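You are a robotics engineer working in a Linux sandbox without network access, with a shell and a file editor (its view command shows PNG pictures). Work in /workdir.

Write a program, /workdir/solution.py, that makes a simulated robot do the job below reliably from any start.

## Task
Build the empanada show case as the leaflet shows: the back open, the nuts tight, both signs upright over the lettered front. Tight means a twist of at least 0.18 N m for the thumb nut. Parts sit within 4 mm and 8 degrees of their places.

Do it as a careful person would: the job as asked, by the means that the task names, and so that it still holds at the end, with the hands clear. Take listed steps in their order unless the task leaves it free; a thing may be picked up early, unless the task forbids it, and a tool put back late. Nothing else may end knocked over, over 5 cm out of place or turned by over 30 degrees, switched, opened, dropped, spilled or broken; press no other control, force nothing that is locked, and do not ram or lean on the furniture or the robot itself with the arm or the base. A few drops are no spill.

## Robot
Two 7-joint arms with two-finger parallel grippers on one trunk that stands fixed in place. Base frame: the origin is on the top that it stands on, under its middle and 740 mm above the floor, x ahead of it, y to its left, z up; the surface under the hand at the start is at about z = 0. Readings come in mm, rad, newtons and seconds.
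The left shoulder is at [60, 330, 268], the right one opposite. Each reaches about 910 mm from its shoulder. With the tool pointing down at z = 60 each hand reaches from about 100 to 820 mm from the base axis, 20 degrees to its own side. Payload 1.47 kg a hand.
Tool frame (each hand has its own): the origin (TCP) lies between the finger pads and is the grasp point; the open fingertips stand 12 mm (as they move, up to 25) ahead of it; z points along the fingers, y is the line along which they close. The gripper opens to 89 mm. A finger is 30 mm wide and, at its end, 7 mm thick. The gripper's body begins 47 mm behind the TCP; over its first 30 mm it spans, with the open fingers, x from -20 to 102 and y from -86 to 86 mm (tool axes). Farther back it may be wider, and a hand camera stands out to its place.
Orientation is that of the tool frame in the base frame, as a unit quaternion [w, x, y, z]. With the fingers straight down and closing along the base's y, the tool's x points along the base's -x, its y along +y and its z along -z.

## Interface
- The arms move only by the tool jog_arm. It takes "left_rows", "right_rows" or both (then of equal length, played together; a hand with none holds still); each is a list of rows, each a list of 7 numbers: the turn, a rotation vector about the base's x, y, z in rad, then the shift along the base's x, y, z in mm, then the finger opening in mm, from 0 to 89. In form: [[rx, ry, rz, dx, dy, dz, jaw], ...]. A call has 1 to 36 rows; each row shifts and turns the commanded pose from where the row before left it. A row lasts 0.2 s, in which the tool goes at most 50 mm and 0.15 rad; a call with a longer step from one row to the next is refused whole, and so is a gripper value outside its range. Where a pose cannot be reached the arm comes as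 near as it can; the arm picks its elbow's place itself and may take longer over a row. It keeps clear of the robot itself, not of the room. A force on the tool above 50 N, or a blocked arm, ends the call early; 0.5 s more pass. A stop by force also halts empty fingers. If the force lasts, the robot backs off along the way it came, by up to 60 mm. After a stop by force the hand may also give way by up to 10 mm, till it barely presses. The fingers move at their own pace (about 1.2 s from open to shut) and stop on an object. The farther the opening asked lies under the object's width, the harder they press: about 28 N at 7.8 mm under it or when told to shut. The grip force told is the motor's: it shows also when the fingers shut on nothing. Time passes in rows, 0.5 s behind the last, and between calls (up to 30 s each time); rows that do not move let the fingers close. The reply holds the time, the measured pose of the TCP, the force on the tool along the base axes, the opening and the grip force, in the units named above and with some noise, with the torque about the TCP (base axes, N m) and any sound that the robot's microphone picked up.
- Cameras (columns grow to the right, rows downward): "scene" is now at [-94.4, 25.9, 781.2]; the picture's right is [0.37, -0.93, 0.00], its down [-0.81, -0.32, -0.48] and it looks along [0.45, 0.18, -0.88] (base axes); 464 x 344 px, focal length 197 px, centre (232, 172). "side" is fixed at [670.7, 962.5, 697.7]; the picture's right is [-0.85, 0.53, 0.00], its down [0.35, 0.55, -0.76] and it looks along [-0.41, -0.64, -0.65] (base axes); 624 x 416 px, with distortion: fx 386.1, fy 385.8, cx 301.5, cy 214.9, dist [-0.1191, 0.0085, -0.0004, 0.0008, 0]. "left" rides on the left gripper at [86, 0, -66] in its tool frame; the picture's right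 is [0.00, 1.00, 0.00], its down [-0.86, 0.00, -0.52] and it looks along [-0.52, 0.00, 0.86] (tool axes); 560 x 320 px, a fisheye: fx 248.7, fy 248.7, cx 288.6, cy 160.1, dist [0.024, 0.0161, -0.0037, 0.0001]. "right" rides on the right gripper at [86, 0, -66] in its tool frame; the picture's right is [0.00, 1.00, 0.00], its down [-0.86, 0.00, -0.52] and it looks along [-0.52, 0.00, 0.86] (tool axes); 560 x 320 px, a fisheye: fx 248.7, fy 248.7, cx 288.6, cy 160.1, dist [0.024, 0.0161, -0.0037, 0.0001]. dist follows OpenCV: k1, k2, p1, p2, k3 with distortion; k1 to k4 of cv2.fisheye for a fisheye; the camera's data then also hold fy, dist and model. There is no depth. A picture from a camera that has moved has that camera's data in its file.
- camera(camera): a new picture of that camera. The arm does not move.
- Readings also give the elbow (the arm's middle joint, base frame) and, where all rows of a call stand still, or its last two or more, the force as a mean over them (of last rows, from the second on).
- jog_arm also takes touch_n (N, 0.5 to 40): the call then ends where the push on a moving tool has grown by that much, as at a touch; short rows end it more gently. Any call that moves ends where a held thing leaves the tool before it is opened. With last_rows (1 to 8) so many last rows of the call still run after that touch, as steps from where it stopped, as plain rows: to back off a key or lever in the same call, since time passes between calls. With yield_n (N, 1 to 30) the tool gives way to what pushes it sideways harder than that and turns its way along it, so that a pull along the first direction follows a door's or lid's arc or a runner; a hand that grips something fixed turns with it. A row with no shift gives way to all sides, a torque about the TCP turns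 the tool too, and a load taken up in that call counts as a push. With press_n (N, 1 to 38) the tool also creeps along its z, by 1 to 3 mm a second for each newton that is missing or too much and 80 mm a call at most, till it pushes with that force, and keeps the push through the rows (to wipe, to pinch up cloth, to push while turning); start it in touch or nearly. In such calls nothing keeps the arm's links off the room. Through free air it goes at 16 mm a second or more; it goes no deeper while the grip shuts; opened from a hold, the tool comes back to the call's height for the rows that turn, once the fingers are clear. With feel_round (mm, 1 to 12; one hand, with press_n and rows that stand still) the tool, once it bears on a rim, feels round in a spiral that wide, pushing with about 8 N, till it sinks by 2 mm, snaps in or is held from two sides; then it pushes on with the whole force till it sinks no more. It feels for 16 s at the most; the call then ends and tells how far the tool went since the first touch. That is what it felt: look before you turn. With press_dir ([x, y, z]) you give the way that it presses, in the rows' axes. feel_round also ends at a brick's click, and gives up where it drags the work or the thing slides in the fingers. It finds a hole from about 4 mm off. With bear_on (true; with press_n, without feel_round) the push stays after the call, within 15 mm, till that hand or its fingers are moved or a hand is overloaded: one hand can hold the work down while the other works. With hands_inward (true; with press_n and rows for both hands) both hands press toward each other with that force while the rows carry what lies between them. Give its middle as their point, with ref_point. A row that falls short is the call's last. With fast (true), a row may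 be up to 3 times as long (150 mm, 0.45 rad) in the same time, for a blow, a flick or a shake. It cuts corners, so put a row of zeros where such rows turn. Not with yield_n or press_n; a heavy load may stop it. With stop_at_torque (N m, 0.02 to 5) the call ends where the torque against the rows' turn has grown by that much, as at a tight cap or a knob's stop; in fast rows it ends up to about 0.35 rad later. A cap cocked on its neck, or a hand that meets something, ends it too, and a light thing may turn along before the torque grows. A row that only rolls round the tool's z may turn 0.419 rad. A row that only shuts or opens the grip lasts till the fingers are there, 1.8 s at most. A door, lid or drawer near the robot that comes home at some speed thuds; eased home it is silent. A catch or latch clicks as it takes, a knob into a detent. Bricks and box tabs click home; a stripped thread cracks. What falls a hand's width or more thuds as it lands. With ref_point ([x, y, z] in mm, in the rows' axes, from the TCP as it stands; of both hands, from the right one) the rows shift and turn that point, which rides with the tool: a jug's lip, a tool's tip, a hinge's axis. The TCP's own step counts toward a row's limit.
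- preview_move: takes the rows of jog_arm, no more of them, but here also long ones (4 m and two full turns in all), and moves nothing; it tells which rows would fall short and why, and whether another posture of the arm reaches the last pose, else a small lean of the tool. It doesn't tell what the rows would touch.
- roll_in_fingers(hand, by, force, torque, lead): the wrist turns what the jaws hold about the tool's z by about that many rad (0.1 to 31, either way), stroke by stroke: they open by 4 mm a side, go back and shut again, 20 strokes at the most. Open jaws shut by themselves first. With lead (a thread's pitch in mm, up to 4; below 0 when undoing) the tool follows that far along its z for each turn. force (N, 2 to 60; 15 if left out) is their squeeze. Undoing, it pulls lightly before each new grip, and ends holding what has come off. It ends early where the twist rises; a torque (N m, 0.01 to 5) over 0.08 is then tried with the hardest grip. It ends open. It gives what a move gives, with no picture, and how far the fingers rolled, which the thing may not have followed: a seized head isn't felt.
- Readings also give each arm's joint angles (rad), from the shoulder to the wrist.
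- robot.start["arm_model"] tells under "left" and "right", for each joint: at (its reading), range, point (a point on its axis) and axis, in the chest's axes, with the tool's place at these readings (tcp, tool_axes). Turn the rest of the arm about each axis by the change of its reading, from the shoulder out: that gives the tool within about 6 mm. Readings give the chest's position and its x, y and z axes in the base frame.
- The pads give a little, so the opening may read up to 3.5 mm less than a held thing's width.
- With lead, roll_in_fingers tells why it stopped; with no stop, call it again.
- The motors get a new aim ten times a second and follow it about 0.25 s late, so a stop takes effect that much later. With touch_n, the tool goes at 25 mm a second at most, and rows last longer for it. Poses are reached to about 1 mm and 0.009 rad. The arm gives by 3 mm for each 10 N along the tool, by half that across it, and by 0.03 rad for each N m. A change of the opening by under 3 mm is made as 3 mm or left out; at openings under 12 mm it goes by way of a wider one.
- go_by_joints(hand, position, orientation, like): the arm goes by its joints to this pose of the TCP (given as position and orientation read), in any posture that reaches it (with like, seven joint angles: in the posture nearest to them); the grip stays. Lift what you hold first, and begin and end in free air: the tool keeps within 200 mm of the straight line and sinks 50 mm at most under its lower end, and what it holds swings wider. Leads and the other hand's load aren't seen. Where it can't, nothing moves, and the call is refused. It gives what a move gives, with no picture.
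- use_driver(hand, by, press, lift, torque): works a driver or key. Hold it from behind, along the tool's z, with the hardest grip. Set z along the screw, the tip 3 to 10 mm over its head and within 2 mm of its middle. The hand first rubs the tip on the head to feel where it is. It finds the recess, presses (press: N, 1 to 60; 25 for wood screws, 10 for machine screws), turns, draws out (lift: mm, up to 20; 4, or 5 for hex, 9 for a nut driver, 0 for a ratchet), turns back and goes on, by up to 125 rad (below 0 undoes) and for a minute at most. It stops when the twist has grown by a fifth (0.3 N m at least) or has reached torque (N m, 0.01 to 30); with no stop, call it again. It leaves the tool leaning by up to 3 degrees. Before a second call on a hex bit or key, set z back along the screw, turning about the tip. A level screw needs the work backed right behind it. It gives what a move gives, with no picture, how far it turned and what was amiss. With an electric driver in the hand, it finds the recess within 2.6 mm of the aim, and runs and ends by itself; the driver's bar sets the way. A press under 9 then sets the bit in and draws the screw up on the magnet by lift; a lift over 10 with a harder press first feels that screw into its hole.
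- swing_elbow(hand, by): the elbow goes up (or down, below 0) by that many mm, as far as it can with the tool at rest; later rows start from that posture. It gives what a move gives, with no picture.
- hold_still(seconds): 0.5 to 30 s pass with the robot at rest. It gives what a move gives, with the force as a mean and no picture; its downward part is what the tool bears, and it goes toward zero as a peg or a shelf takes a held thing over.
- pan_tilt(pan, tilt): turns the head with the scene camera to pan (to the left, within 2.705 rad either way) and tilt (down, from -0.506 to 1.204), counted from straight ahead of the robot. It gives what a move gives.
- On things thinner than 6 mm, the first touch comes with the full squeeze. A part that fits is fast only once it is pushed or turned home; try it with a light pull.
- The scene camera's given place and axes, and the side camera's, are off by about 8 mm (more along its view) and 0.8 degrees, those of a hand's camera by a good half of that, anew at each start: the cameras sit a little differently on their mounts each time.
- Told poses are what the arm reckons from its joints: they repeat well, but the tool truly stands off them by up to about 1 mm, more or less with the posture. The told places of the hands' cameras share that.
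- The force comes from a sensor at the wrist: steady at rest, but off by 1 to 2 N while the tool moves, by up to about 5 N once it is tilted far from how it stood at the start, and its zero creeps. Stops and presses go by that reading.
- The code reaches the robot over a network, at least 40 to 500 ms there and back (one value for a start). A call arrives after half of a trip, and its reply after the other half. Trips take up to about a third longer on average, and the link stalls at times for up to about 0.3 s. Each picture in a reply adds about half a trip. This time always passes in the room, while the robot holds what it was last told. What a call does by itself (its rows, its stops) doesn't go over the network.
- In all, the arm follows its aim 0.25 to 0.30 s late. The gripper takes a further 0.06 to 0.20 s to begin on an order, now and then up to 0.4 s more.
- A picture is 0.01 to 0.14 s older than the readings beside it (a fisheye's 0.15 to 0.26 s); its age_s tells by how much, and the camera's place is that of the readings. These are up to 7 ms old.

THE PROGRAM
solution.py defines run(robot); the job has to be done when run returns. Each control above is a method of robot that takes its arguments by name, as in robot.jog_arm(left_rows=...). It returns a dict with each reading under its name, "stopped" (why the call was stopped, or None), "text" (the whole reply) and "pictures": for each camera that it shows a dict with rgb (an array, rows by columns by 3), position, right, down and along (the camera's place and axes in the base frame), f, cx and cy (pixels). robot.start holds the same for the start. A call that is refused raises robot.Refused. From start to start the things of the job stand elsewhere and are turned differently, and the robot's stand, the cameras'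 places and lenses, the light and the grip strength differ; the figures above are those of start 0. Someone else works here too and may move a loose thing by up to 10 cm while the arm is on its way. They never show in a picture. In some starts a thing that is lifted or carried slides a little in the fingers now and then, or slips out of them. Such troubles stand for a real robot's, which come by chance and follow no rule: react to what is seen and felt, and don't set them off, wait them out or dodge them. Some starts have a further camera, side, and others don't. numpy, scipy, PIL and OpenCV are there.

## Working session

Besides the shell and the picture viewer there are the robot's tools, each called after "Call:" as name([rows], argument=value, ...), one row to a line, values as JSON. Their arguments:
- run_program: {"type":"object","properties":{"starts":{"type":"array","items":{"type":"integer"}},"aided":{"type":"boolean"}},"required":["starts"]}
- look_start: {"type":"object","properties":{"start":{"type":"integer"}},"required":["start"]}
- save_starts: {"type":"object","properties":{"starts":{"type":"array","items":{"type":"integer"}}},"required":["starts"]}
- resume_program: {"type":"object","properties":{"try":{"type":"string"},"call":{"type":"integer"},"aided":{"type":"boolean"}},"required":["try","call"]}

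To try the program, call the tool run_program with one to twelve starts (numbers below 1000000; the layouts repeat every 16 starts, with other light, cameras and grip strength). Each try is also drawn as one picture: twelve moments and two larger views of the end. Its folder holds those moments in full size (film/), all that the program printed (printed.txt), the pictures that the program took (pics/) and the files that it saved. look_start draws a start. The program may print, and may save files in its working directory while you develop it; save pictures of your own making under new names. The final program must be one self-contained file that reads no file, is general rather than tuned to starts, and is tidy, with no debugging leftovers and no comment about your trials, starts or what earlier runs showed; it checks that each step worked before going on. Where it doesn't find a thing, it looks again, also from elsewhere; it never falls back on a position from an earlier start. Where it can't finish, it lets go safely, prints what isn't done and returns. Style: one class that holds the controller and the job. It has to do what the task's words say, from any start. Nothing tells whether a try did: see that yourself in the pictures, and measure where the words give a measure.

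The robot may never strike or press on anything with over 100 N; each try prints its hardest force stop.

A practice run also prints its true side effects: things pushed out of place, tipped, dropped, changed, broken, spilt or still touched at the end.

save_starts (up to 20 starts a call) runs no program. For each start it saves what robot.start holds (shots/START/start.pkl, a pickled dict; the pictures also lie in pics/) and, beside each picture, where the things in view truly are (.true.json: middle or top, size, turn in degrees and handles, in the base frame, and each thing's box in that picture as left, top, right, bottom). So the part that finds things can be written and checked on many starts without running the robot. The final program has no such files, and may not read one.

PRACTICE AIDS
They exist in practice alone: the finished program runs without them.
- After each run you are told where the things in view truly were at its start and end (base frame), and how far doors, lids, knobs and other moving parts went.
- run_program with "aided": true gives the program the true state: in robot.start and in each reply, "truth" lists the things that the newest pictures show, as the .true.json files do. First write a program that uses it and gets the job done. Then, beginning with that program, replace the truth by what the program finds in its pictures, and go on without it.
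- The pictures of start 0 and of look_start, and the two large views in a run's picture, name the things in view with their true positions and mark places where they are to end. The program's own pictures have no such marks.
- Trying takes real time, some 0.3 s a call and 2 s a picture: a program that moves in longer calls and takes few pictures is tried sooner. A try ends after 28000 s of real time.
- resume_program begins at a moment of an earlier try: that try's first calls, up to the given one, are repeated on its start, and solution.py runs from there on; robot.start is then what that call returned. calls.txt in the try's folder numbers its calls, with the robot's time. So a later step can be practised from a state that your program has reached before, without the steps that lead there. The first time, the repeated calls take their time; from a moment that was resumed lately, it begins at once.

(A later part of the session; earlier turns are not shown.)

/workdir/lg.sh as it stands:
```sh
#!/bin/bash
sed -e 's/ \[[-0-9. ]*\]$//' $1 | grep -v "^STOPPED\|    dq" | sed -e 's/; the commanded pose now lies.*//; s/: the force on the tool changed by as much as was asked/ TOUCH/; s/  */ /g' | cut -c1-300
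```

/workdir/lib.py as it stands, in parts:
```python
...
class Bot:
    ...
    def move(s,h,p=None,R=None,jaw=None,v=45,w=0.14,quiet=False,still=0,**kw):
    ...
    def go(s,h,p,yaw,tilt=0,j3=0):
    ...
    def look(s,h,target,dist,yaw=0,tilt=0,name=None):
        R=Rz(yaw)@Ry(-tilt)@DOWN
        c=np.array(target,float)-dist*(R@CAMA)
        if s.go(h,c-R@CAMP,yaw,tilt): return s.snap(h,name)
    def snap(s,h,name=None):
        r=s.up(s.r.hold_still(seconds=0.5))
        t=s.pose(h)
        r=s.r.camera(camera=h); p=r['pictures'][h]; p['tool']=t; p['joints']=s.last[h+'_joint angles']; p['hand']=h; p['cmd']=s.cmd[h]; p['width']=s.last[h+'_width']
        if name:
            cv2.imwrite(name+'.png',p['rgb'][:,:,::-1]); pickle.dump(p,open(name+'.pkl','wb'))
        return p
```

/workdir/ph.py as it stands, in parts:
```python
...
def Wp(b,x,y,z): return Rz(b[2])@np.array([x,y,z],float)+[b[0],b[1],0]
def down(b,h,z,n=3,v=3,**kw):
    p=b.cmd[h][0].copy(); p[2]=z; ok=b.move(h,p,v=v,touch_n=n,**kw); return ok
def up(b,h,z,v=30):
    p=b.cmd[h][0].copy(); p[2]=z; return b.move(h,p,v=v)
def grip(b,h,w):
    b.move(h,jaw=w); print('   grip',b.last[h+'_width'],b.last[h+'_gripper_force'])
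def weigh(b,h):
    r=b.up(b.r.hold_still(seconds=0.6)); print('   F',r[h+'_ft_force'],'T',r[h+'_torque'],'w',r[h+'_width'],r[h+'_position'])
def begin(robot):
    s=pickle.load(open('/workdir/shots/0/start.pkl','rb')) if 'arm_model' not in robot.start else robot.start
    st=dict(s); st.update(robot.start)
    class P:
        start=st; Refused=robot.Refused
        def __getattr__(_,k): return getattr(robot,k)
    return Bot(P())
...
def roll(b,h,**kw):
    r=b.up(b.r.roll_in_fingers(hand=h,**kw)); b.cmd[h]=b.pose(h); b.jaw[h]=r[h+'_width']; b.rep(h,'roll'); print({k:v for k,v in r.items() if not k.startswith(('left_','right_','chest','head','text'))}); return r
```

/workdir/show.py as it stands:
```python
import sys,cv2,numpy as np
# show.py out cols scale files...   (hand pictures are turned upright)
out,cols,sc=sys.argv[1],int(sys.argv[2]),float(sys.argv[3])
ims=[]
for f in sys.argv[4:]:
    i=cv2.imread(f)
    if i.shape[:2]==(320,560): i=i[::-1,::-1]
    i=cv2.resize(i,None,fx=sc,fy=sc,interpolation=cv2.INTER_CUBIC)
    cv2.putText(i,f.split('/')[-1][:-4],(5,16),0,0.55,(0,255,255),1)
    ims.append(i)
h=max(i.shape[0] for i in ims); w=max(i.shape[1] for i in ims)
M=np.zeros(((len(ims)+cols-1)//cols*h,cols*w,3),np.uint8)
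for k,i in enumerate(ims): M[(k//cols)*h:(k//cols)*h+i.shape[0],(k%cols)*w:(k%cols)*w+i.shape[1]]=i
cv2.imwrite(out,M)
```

```bash
cd /workdir; ./lg.sh runs/010_start0/printed.txt | head -22;  cd runs/010_start0;  python ../../show.py ../../v/a.png 3 1.0 nut_pre.png nut_grip.png nut_held.png nut_over.png nut_on.png nut_roll0.png
```

```text
go 575.2 l [252.4 221.8 260. ] err [ 0.4 -0.2 -0.7] [-0.23 0.01 0.02] F [0.2, -0.4, -0.2] w 49.6
 TEXT ['stops so far: 1, the hardest at 52 N', 'stopped in row 7 (left hand): the force on the tool passed its limit at 52 N (the readings are from after the stop); the commanded pose is now the measured one']
 577.7 l [252.4 221.8 60. ] err [16.4 -7.2 24.1] [ -2.33 -10.15 0.93] F [-2.9, 0.5, 4.4] w 45.6
 TEXT ['stops so far: 1, the hardest at 52 N']
 TEXT ['stops so far: 1, the hardest at 52 N', "stopped in row 2 (left hand) TOUCH
 581.3 l [268.8 214.6 29. ] err [-0.9 0.3 56.1] [0. 0.69 0.1 ] F [-0.7, -0.2, 2.0] w 45.6
 TEXT ['stops so far: 1, the hardest at 52 N']
 582.9 l [267.9 214.9 85.1] err [0. 0. 1.1] [ 0.03 0.92 -0.13] F [0.6, -1.1, 3.0] w 19.6
 grip 19.6 0.1
 TEXT ['stops so far: 1, the hardest at 52 N']
 TEXT ['stops so far: 1, the hardest at 52 N']
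 586.1 l [267.9 214.9 260. ] err [-1. 0.1 0.4] [ 0.03 1.15 -0.13] F [0.1, -0.4, 0.0] w 19.6
 TEXT ['stops so far: 1, the hardest at 52 N']
 F [0.1, -0.3, -0.1] T [0.03, 0.0, 0.0] w 19.6 [267.2, 215.0, 260.4]
 TEXT ['stops so far: 1, the hardest at 52 N']
 TEXT ['stops so far: 1, the hardest at 52 N']
 589.8 l [332. 97.2 260. ] err [0.1 0.3 0.3] [ 0.26 1.37 -0.12] F [0.2, -0.5, -0.4] w 19.6
 TEXT ['stops so far: 1, the hardest at 52 N']
 590.8 l [332. 97.2 204. ] err [-0. 0.2 -0.2] [ 0.15 1.26 -0.13] F [-0.1, -0.7, -0.1] w 19.6
 TEXT ['stops so far: 1, the hardest at 52 N']
 TEXT ['stops so far: 1, the hardest at 52 N', "stopped in row 18 (left hand) TOUCH
 596.3 l [332. 97.2 175. ] err [-0. 0.5 7.5] [ 0.15 1.26 -0.13] F [-0.2, -0.1, 0.7] w 19.6
```

View /workdir/v/a.png

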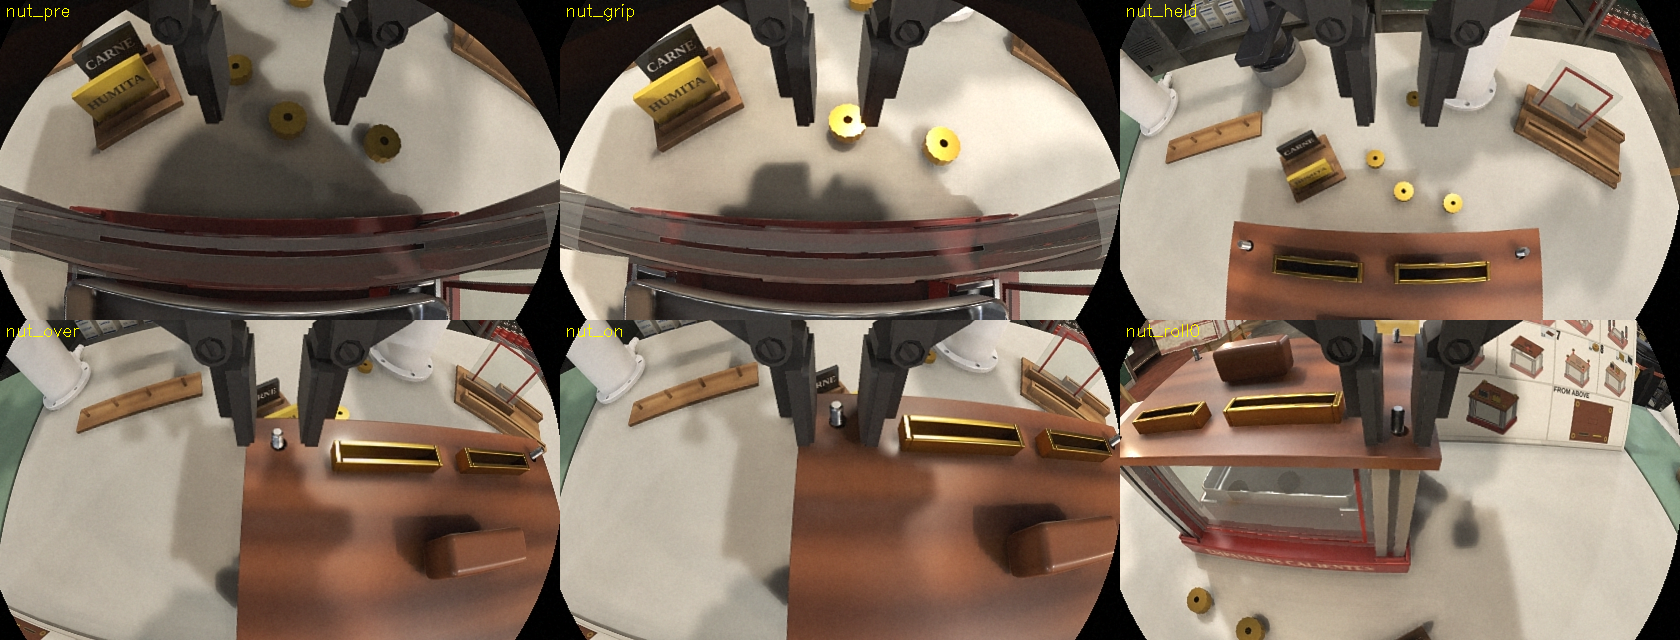

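```bash
cd /workdir; cat > ex2.py <<'E'
def run(robot):
    b=begin(robot); h='left'
    b.go('right',(330,-400,380),-180)
    b.jaw[h]=46
    b.go(h,(252.4,222.0,260),-273); up(b,h,70); b.snap(h,'nut_pre'); down(b,h,29,v=5); grip(b,h,20); b.snap(h,'nut_grip'); up(b,h,260); weigh(b,h); b.snap(h,'nut_held')
    b.move(h,Wp(B,102,-62,260)); up(b,h,204); b.snap(h,'nut_over'); down(b,h,175,v=1.5,n=3); weigh(b,h); b.snap(h,'nut_on')
    for k in range(5):
        roll(b,h,by=6.28,lead=1.0,force=15,torque=0.3); weigh(b,h); b.snap(h,f'nut_roll{k}')
E
cat lib.py ph.py ex2.py > solution.py
```

```text
(no output)
```

Call:
run_program(starts=[0])

```text
start 0: the program ran to its end; ended at 188 s after 41 calls; force stops 0; side effects: none; picture: runs/011_start0/film.png
truly, at the start (base frame, mm): show case base middle [400.0, 195.0, 84.0], turned -93.0 degrees; tea light middle [331.0, 29.0, 8.0], turned -100.0 degrees; tea light middle [449.0, 29.0, 8.0], turned -87.0 degrees; warming tray middle [391.0, -110.0, 10.0], turned -112.0 degrees; slotted post middle [130.0, -38.0, 68.0], turned -79.0 degrees; slotted post middle [141.0, -97.0, 68.0], turned -79.0 degrees; slotted post middle [152.0, -156.0, 68.0], turned -79.0 degrees; slotted post middle [164.0, -215.0, 68.0], turned -79.0 degrees; long pane middle [208.0, 504.0, 67.0], turned -121.0 degrees; short pane middle [146.0, 488.0, 67.0], turned -121.0 degrees; short pane middle [154.0, 589.0, 67.0], turned -121.0 degrees; show case roof middle [456.0, 511.0, 17.0], turned -103.0 degrees; black flavour sign middle [189.0, 78.0, 30.0], turned -63.0 degrees; yellow flavour sign middle [232.0, 100.0, 30.0], turned -63.0 degrees; thumb nut middle [102.0, 246.0, 7.0], turned -112.0 degrees; thumb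 nut middle [252.0, 221.0, 7.0], turned -89.0 degrees
truly, at the end (base frame, mm): show case base middle [400.0, 195.0, 84.0], turned -93.0 degrees; tea light middle [331.0, 29.0, 8.0], turned -100.0 degrees; tea light middle [449.0, 29.0, 8.0], turned -87.0 degrees; warming tray middle [391.0, -110.0, 10.0], turned -112.0 degrees; slotted post middle [130.0, -38.0, 68.0], turned -79.0 degrees; slotted post middle [141.0, -97.0, 68.0], turned -79.0 degrees; slotted post middle [152.0, -156.0, 68.0], turned -79.0 degrees; slotted post middle [164.0, -215.0, 68.0], turned -79.0 degrees; long pane middle [208.0, 504.0, 67.0], turned -121.0 degrees; short pane middle [146.0, 488.0, 67.0], turned -121.0 degrees; short pane middle [154.0, 589.0, 67.0], turned -121.0 degrees; show case roof middle [456.0, 511.0, 17.0], turned -103.0 degrees; black flavour sign middle [189.0, 78.0, 30.0], turned -63.0 degrees; yellow flavour sign middle [232.0, 100.0, 30.0], turned -63.0 degrees; thumb nut middle [102.0, 246.0, 7.0], turned -112.0 degrees; thumb nut middle [332.0, 96.0, 162.0], turned -86.0 degrees
7.5 260. ] err [-0.3 -0.2 -0.3] [-0.25 -0.07 -0.08] F [-0.5, -0.3, 0.0] w 26.0 [ 0.58 -0.4   0.11  2.34  0.05  1.2  -0.96]
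 24.6 l [332.5  97.5 204. ] err [-0.1  0.2 -0.2] [-0.25 -0.07 -0.08] F [-0.4, 0.1, -0.3] w 26.0 [ 0.58 -0.36  0.12  2.47  0.05  1.03 -0.96]
   TEXT ["stopped in row 12 (left hand): the force on the tool changed by as much as was asked; the commanded pose now lies on the row's line, as far along as the tool got"]
STOPPED stopped in row 12 (left hand): the force on the tool changed by as much as was asked; the commanded pose now lies on the row's line, as far along as the tool got
 28.9 l [332.5  97.5 175. ] err [-0.2 -0.1 14.7] [-0.16  0.   -0.08] F [0.2, 0.4, -0.2] w 26.0 [ 0.58 -0.34  0.12  2.49  0.05  0.98 -0.96]
   F [0.2, 0.4, -0.4] T [-0.04, 0.04, -0.02] w 26.0 [332.3, 97.4, 189.7]
   TEXT ['fingers rolled: 6.283', 'strokes: 4']
roll 59.4 l [332.2  96.8 188.2] err [0. 0. 0.] [0. 0. 0.] F [0.1, -0.2, 0.3] w 38.8 [ 0.56 -0.33  0.15  2.49  0.06  0.98 -0.96]
{'stopped': None, 'time': 59.4, 'fingers rolled': 6.283, 'strokes': 4, 'pictures': {}}
   F [0.0, -0.1, 0.2] T [0.0, 0.0, 0.0] w 38.8 [332.2, 96.7, 188.2]
   TEXT ['fingers rolled: 6.283', 'strokes: 4']
roll 91.0 l [332.4  96.3 187.3] err [0. 0. 0.] [0. 0. 0.] F [-0.1, -0.2, -0.1] w 38.8 [ 0.54 -0.33  0.16  2.49  0.06  0.98 -0.96]
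{'stopped': None, 'time': 91.0, 'fingers rolled': 6.283, 'strokes': 4, 'pictures': {}}
   F [-0.1, 0.0, -0.1] T [-0.01, -0.02, 0.0] w 38.8 [332.4, 96.3, 187.3]
   TEXT ['fingers rolled: 6.283', 'strokes: 4']
roll 122.4 l [332.6  96.1 186.3] err [0. 0. 0.] [0. 0. 0.] F [0.1, 0.4, -0.4] w 38.8 [ 0.54 -0.33  0.17  2.49  0.06  0.98 -0.97]
{'stopped': None, 'time': 122.4, 'fingers rolled': 6.283, 'strokes': 4, 'pictures': {}}
   F [-0.1, 0.0, -0.2] T [0.0, -0.02, 0.0] w 38.8 [332.6, 96.1, 186.3]
   TEXT ['fingers rolled: 6.283', 'strokes: 4']
roll 153.6 l [332.5  96.3 184.9] err [0. 0. 0.] [0. 0. 0.] F [0.1, -0.1, 0.0] w 38.8 [ 0.53 -0.32  0.17  2.49  0.07  0.98 -0.98]
{'stopped': None, 'time': 153.6, 'fingers rolled': 6.283, 'strokes': 4, 'pictures': {}}
   F [0.0, 0.0, 0.2] T [-0.01, -0.01, 0.0] w 38.8 [332.5, 96.3, 184.9]
   TEXT ['fingers rolled: 6.283', 'strokes: 4']
roll 185.3 l [332.7  96.6 183.6] err [0. 0. 0.] [0. 0. 0.] F [-0.1, -0.4, -0.2] w 38.8 [ 0.53 -0.31  0.17  2.48  0.07  0.98 -0.97]
{'stopped': None, 'time': 185.3, 'fingers rolled': 6.283, 'strokes': 4, 'pictures': {}}
   F [-0.3, -0.4, -0.1] T [0.05, -0.04, 0.0] w 38.8 [332.7, 96.6, 183.6]
```

```bash
cd /workdir/runs/011_start0;  python ../../show.py ../../v/a.png 3 1.0 nut_pre.png nut_held.png nut_over.png nut_on.png nut_roll0.png nut_roll4.png
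```

```text
(no output)
```

View /workdir/v/a.png

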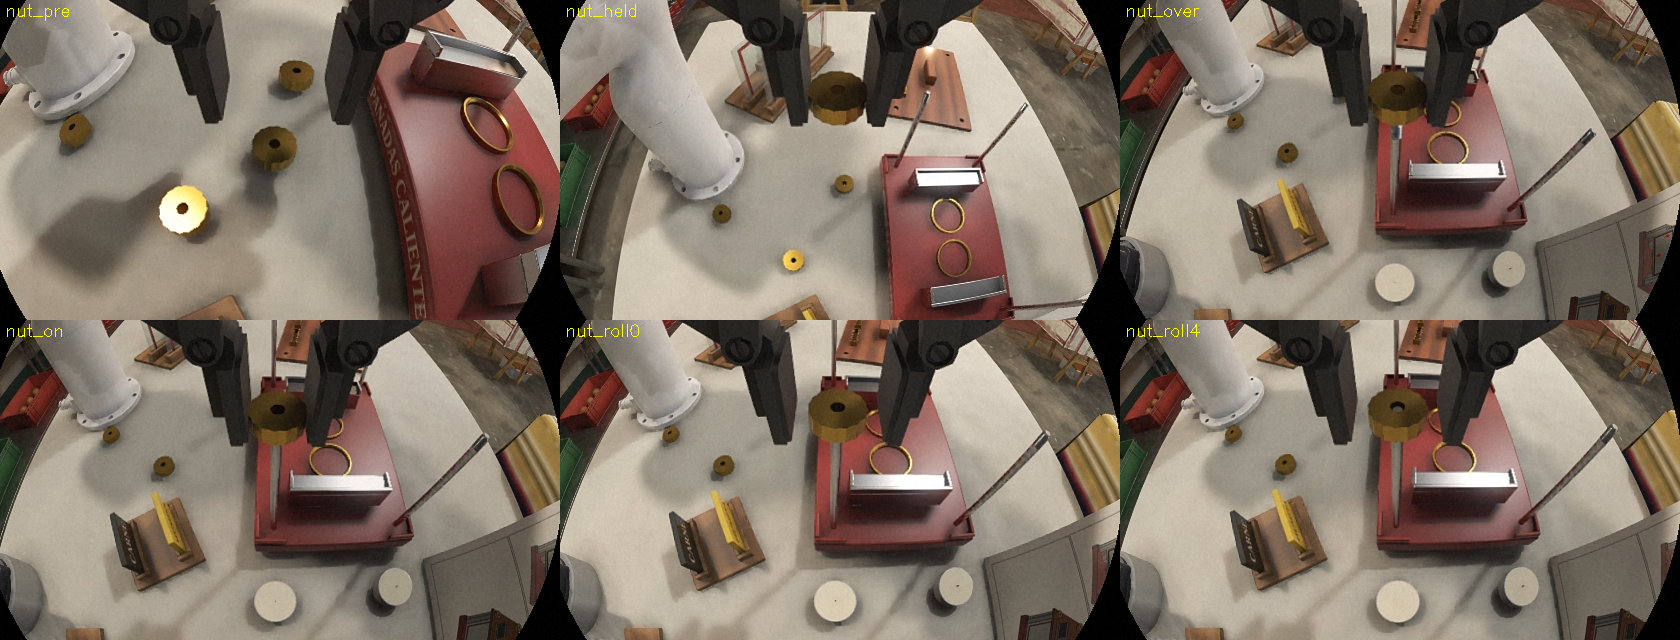

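```bash
cd /workdir; cat > ex2.py <<'E'
def run(robot):
    b=begin(robot); T=[t for t in robot.start['truth']['things'] if t['name']=='show case base'] if isinstance(robot.start['truth'],dict) else [t for t in robot.start['truth'] if t['name']=='show case base']
    B=(T[0]['centre'][0],T[0]['centre'][1],T[0]['yaw']) if T else (390,200,-90)
    import io,contextlib
    with contextlib.redirect_stdout(open('log.txt','w')):
        b.go('right',(300,-500,380),-180)
        for k,(p,yaw,t) in enumerate((((400,560,370),-180,-12),((400,300,370),-180,-12),((380,0,370),-180,-12),((300,200,370),-90,-12),((300,400,370),-270,-12))):
            if b.go('left',p,yaw,t): b.snap('left',f'sl{k}')
        for k,y in enumerate((-180,-90,0,-270)):
            b.look('left',Wp(B,0,0,90),260,B[2]+y,0,f'cl{k}')
        b.go('left',(100,750,380),-90)
        for k,(p,yaw,t) in enumerate((((380,-200,370),-180,-12),((280,0,370),-90,-12))):
            if b.go('right',p,yaw,t): b.snap('right',f'sr{k}')
        for k,y in enumerate((-180,-90,0,90)):
            b.look('right',Wp(B,0,0,90),260,B[2]+y,0,f'cr{k}')
E
cat lib.py ph.py ex2.py > solution.py
```

```text
(no output)
```

Call:
run_program(starts=[1,2,3,4], aided=true)

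```text
start 1: the program ran to its end; ended at 74 s after 47 calls; force stops 0; side effects: none; picture: runs/012_start1/film.png
truly, at the start (base frame, mm): show case base middle [408.0, 194.0, 84.0], turned -88.0 degrees; tea light middle [199.0, 137.0, 8.0], turned -112.0 degrees; tea light middle [381.0, 16.0, 8.0], turned -93.0 degrees; warming tray middle [361.0, -121.0, 10.0], turned -92.0 degrees; slotted post middle [89.0, 91.0, 68.0], turned -90.0 degrees; slotted post middle [89.0, 31.0, 68.0], turned -90.0 degrees; slotted post middle [89.0, -29.0, 68.0], turned -90.0 degrees; slotted post middle [89.0, -89.0, 68.0], turned -90.0 degrees; long pane middle [233.0, 557.0, 67.0], turned -69.0 degrees; short pane middle [207.0, 499.0, 67.0], turned -69.0 degrees; short pane middle [133.0, 566.0, 67.0], turned -69.0 degrees; show case roof middle [448.0, 516.0, 17.0], turned -124.0 degrees; black flavour sign middle [192.0, 32.0, 30.0], turned -113.0 degrees; yellow flavour sign middle [237.0, 13.0, 30.0], turned -113.0 degrees; thumb nut middle [205.0, 353.0, 7.0], turned -90.0 degrees; thumb nut middle [160.0, 291.0, 7.0], turned -99.0 degrees
truly, at the end (base frame, mm): show case base middle [408.0, 194.0, 84.0], turned -88.0 degrees; tea light middle [199.0, 137.0, 8.0], turned -112.0 degrees; tea light middle [381.0, 16.0, 8.0], turned -93.0 degrees; warming tray middle [361.0, -121.0, 10.0], turned -92.0 degrees; slotted post middle [89.0, 91.0, 68.0], turned -90.0 degrees; slotted post middle [89.0, 31.0, 68.0], turned -90.0 degrees; slotted post middle [89.0, -29.0, 68.0], turned -90.0 degrees; slotted post middle [89.0, -89.0, 68.0], turned -90.0 degrees; long pane middle [233.0, 557.0, 67.0], turned -69.0 degrees; short pane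 middle [207.0, 499.0, 67.0], turned -69.0 degrees; short pane middle [133.0, 566.0, 67.0], turned -69.0 degrees; show case roof middle [448.0, 516.0, 17.0], turned -124.0 degrees; black flavour sign middle [192.0, 32.0, 30.0], turned -113.0 degrees; yellow flavour sign middle [237.0, 13.0, 30.0], turned -113.0 degrees; thumb nut middle [205.0, 353.0, 7.0], turned -90.0 degrees; thumb nut middle [160.0, 291.0, 7.0], turned -99.0 degrees

start 2: the program ran to its end; ended at 81 s after 45 calls; force stops 0; side effects: none; picture: runs/012_start2/film.png
truly, at the start (base frame, mm): show case base middle [390.0, 235.0, 84.0], turned -84.0 degrees; tea light middle [250.0, 164.0, 8.0], turned -72.0 degrees; tea light middle [263.0, 29.0, 8.0], turned -104.0 degrees; warming tray middle [375.0, -147.0, 10.0], turned -57.0 degrees; slotted post middle [189.0, -9.0, 68.0], turned -93.0 degrees; slotted post middle [187.0, -69.0, 68.0], turned -93.0 degrees; slotted post middle [184.0, -129.0, 68.0], turned -93.0 degrees; slotted post middle [181.0, -189.0, 68.0], turned -93.0 degrees; long pane middle [241.0, 539.0, 67.0], turned -108.0 degrees; short pane middle [184.0, 510.0, 67.0], turned -108.0 degrees; short pane middle [168.0, 609.0, 67.0], turned -108.0 degrees; show case roof middle [444.0, 520.0, 17.0], turned -97.0 degrees; black flavour sign middle [133.0, 99.0, 30.0], turned -78.0 degrees; yellow flavour sign middle [179.0, 109.0, 30.0], turned -78.0 degrees; thumb nut middle [94.0, 250.0, 7.0], turned -89.0 degrees; thumb nut middle [256.0, 362.0, 7.0], turned -75.0 degrees
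truly, at the end (base frame, mm): show case base middle [390.0, 235.0, 84.0], turned -84.0 degrees; tea light middle [250.0, 164.0, 8.0], turned -72.0 degrees; tea light middle [263.0, 29.0, 8.0], turned -104.0 degrees; warming tray middle [375.0, -147.0, 10.0], turned -57.0 degrees; slotted post middle [189.0, -9.0, 68.0], turned -93.0 degrees; slotted post middle [187.0, -69.0, 68.0], turned -93.0 degrees; slotted post middle [184.0, -129.0, 68.0], turned -93.0 degrees; slotted post middle [181.0, -189.0, 68.0], turned -93.0 degrees; long pane middle [241.0, 539.0, 67.0], turned -108.0 degrees; short pane middle [184.0, 510.0, 67.0], turned -108.0 degrees; short pane middle [168.0, 609.0, 67.0], turned -108.0 degrees; show case roof middle [444.0, 520.0, 17.0], turned -97.0 degrees; black flavour sign middle [133.0, 99.0, 30.0], turned -78.0 degrees; yellow flavour sign middle [179.0, 109.0, 30.0], turned -78.0 degrees; thumb nut middle [94.0, 250.0, 7.0], turned -89.0 degrees; thumb nut middle [256.0, 362.0, 7.0], turned -75.0 degrees

start 3: the program ran to its end; ended at 89 s after 47 calls; force stops 0; side effects: none; picture: runs/012_start3/film.png
truly, at the start (base frame, mm): show case base middle [374.0, 225.0, 84.0], turned -81.0 degrees; tea light middle [297.0, 13.0, 8.0], turned -105.0 degrees; tea light middle [426.0, 59.0, 8.0], turned -94.0 degrees; warming tray middle [394.0, -77.0, 10.0], turned -86.0 degrees; slotted post middle [217.0, -14.0, 68.0], turned -88.0 degrees; slotted post middle [219.0, -74.0, 68.0], turned -88.0 degrees; slotted post middle [220.0, -134.0, 68.0], turned -88.0 degrees; slotted post middle [222.0, -194.0, 68.0], turned -88.0 degrees; long pane middle [221.0, 528.0, 67.0], turned -99.0 degrees; short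 pane middle [169.0, 490.0, 67.0], turned -99.0 degrees; short pane middle [139.0, 586.0, 67.0], turned -99.0 degrees; show case roof middle [425.0, 509.0, 17.0], turned -105.0 degrees; black flavour sign middle [130.0, 95.0, 30.0], turned -67.0 degrees; yellow flavour sign middle [174.0, 114.0, 30.0], turned -67.0 degrees; thumb nut middle [135.0, 270.0, 7.0], turned -103.0 degrees; thumb nut middle [157.0, 322.0, 7.0], turned -100.0 degrees
truly, at the end (base frame, mm): show case base middle [374.0, 225.0, 84.0], turned -81.0 degrees; tea light middle [297.0, 13.0, 8.0], turned -105.0 degrees; tea light middle [426.0, 59.0, 8.0], turned -94.0 degrees; warming tray middle [394.0, -77.0, 10.0], turned -86.0 degrees; slotted post middle [217.0, -14.0, 68.0], turned -88.0 degrees; slotted post middle [219.0, -74.0, 68.0], turned -88.0 degrees; slotted post middle [220.0, -134.0, 68.0], turned -88.0 degrees; slotted post middle [222.0, -194.0, 68.0], turned -88.0 degrees; long pane middle [221.0, 528.0, 67.0], turned -99.0 degrees; short pane middle [169.0, 490.0, 67.0], turned -99.0 degrees; short pane middle [139.0, 586.0, 67.0], turned -99.0 degrees; show case roof middle [425.0, 509.0, 17.0], turned -105.0 degrees; black flavour sign middle [130.0, 95.0, 30.0], turned -67.0 degrees; yellow flavour sign middle [174.0, 114.0, 30.0], turned -67.0 degrees; thumb nut middle [135.0, 270.0, 7.0], turned -103.0 degrees; thumb nut middle [157.0, 322.0, 7.0], turned -100.0 degrees

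start 4: the program ran to its end; ended at 73 s after 47 calls; force stops 0; side effects: none; picture: runs/012_start4/film.png
truly, at the start (base frame, mm): show case base middle [388.0, 212.0, 84.0], turned -80.0 degrees; tea light middle [274.0, 28.0, 8.0], turned -95.0 degrees; tea light middle [468.0, 32.0, 8.0], turned -98.0 degrees; warming tray middle [364.0, -116.0, 10.0], turned -96.0 degrees; slotted post middle [195.0, -62.0, 68.0], turned -75.0 degrees; slotted post middle [210.0, -120.0, 68.0], turned -75.0 degrees; slotted post middle [225.0, -178.0, 68.0], turned -75.0 degrees; slotted post middle [240.0, -236.0, 68.0], turned -75.0 degrees; long pane middle [195.0, 554.0, 67.0], turned -64.0 degrees; short pane middle [174.0, 494.0, 67.0], turned -64.0 degrees; short pane middle [94.0, 554.0, 67.0], turned -64.0 degrees; show case roof middle [501.0, 510.0, 17.0], turned -119.0 degrees; black flavour sign middle [134.0, 104.0, 30.0], turned -79.0 degrees; yellow flavour sign middle [181.0, 113.0, 30.0], turned -79.0 degrees; thumb nut middle [237.0, 314.0, 7.0], turned -78.0 degrees; thumb nut middle [181.0, 366.0, 7.0], turned -85.0 degrees
truly, at the end (base frame, mm): show case base middle [388.0, 212.0, 84.0], turned -80.0 degrees; tea light middle [274.0, 28.0, 8.0], turned -95.0 degrees; tea light middle [468.0, 32.0, 8.0], turned -98.0 degrees; warming tray middle [364.0, -116.0, 10.0], turned -96.0 degrees; slotted post middle [195.0, -62.0, 68.0], turned -75.0 degrees; slotted post middle [210.0, -120.0, 68.0], turned -75.0 degrees; slotted post middle [225.0, -178.0, 68.0], turned -75.0 degrees; slotted post middle [240.0, -236.0, 68.0], turned -75.0 degrees; long pane middle [195.0, 554.0, 67.0], turned -64.0 degrees; short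 pane middle [174.0, 494.0, 67.0], turned -64.0 degrees; short pane middle [94.0, 554.0, 67.0], turned -64.0 degrees; show case roof middle [501.0, 510.0, 17.0], turned -119.0 degrees; black flavour sign middle [134.0, 104.0, 30.0], turned -79.0 degrees; yellow flavour sign middle [181.0, 113.0, 30.0], turned -79.0 degrees; thumb nut middle [237.0, 314.0, 7.0], turned -78.0 degrees; thumb nut middle [181.0, 366.0, 7.0], turned -85.0 degrees
```

```bash
cd /workdir; ls -la --time-style=full-iso runs/01[2-5]*/film.png runs/01[2-5]*/solution.py; grep -h REFUSED runs/01[2-5]*/log.txt
```

```text
-rw-r--r-- 1 agent agent 1482560 1970-01-01 00:00:00.000000000 +0000 runs/012_start1/film.png
-rw-r--r-- 1 agent agent   10478 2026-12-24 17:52:49.304235267 +0000 runs/012_start1/solution.py
-rw-r--r-- 1 agent agent 1579129 1970-01-01 00:00:00.000000000 +0000 runs/012_start2/film.png
-rw-r--r-- 1 agent agent   10478 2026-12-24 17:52:54.964612823 +0000 runs/012_start2/solution.py
-rw-r--r-- 1 agent agent 1486534 1970-01-01 00:00:00.000000000 +0000 runs/012_start3/film.png
-rw-r--r-- 1 agent agent   10478 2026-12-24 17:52:56.999388773 +0000 runs/012_start3/solution.py
-rw-r--r-- 1 agent agent 1645275 1970-01-01 00:00:00.000000000 +0000 runs/012_start4/film.png
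-rw-r--r-- 1 agent agent   10478 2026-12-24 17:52:54.166100701 +0000 runs/012_start4/solution.py
REFUSED right [384.9  283.54 246.33] -84.0 0 [ 1.08  0.84  0.    0.77  0.    1.52 -0.59] False it found no way there; nothing moved
```

```bash
cd /workdir; sed -i "s/    import io,contextlib/    import io,contextlib; pickle.dump({k:v for k,v in robot.start.items() if k!='pictures'},open('start.pkl','wb'))/" ex2.py; cat lib.py ph.py ex2.py > solution.py
```

```text
(no output)
```

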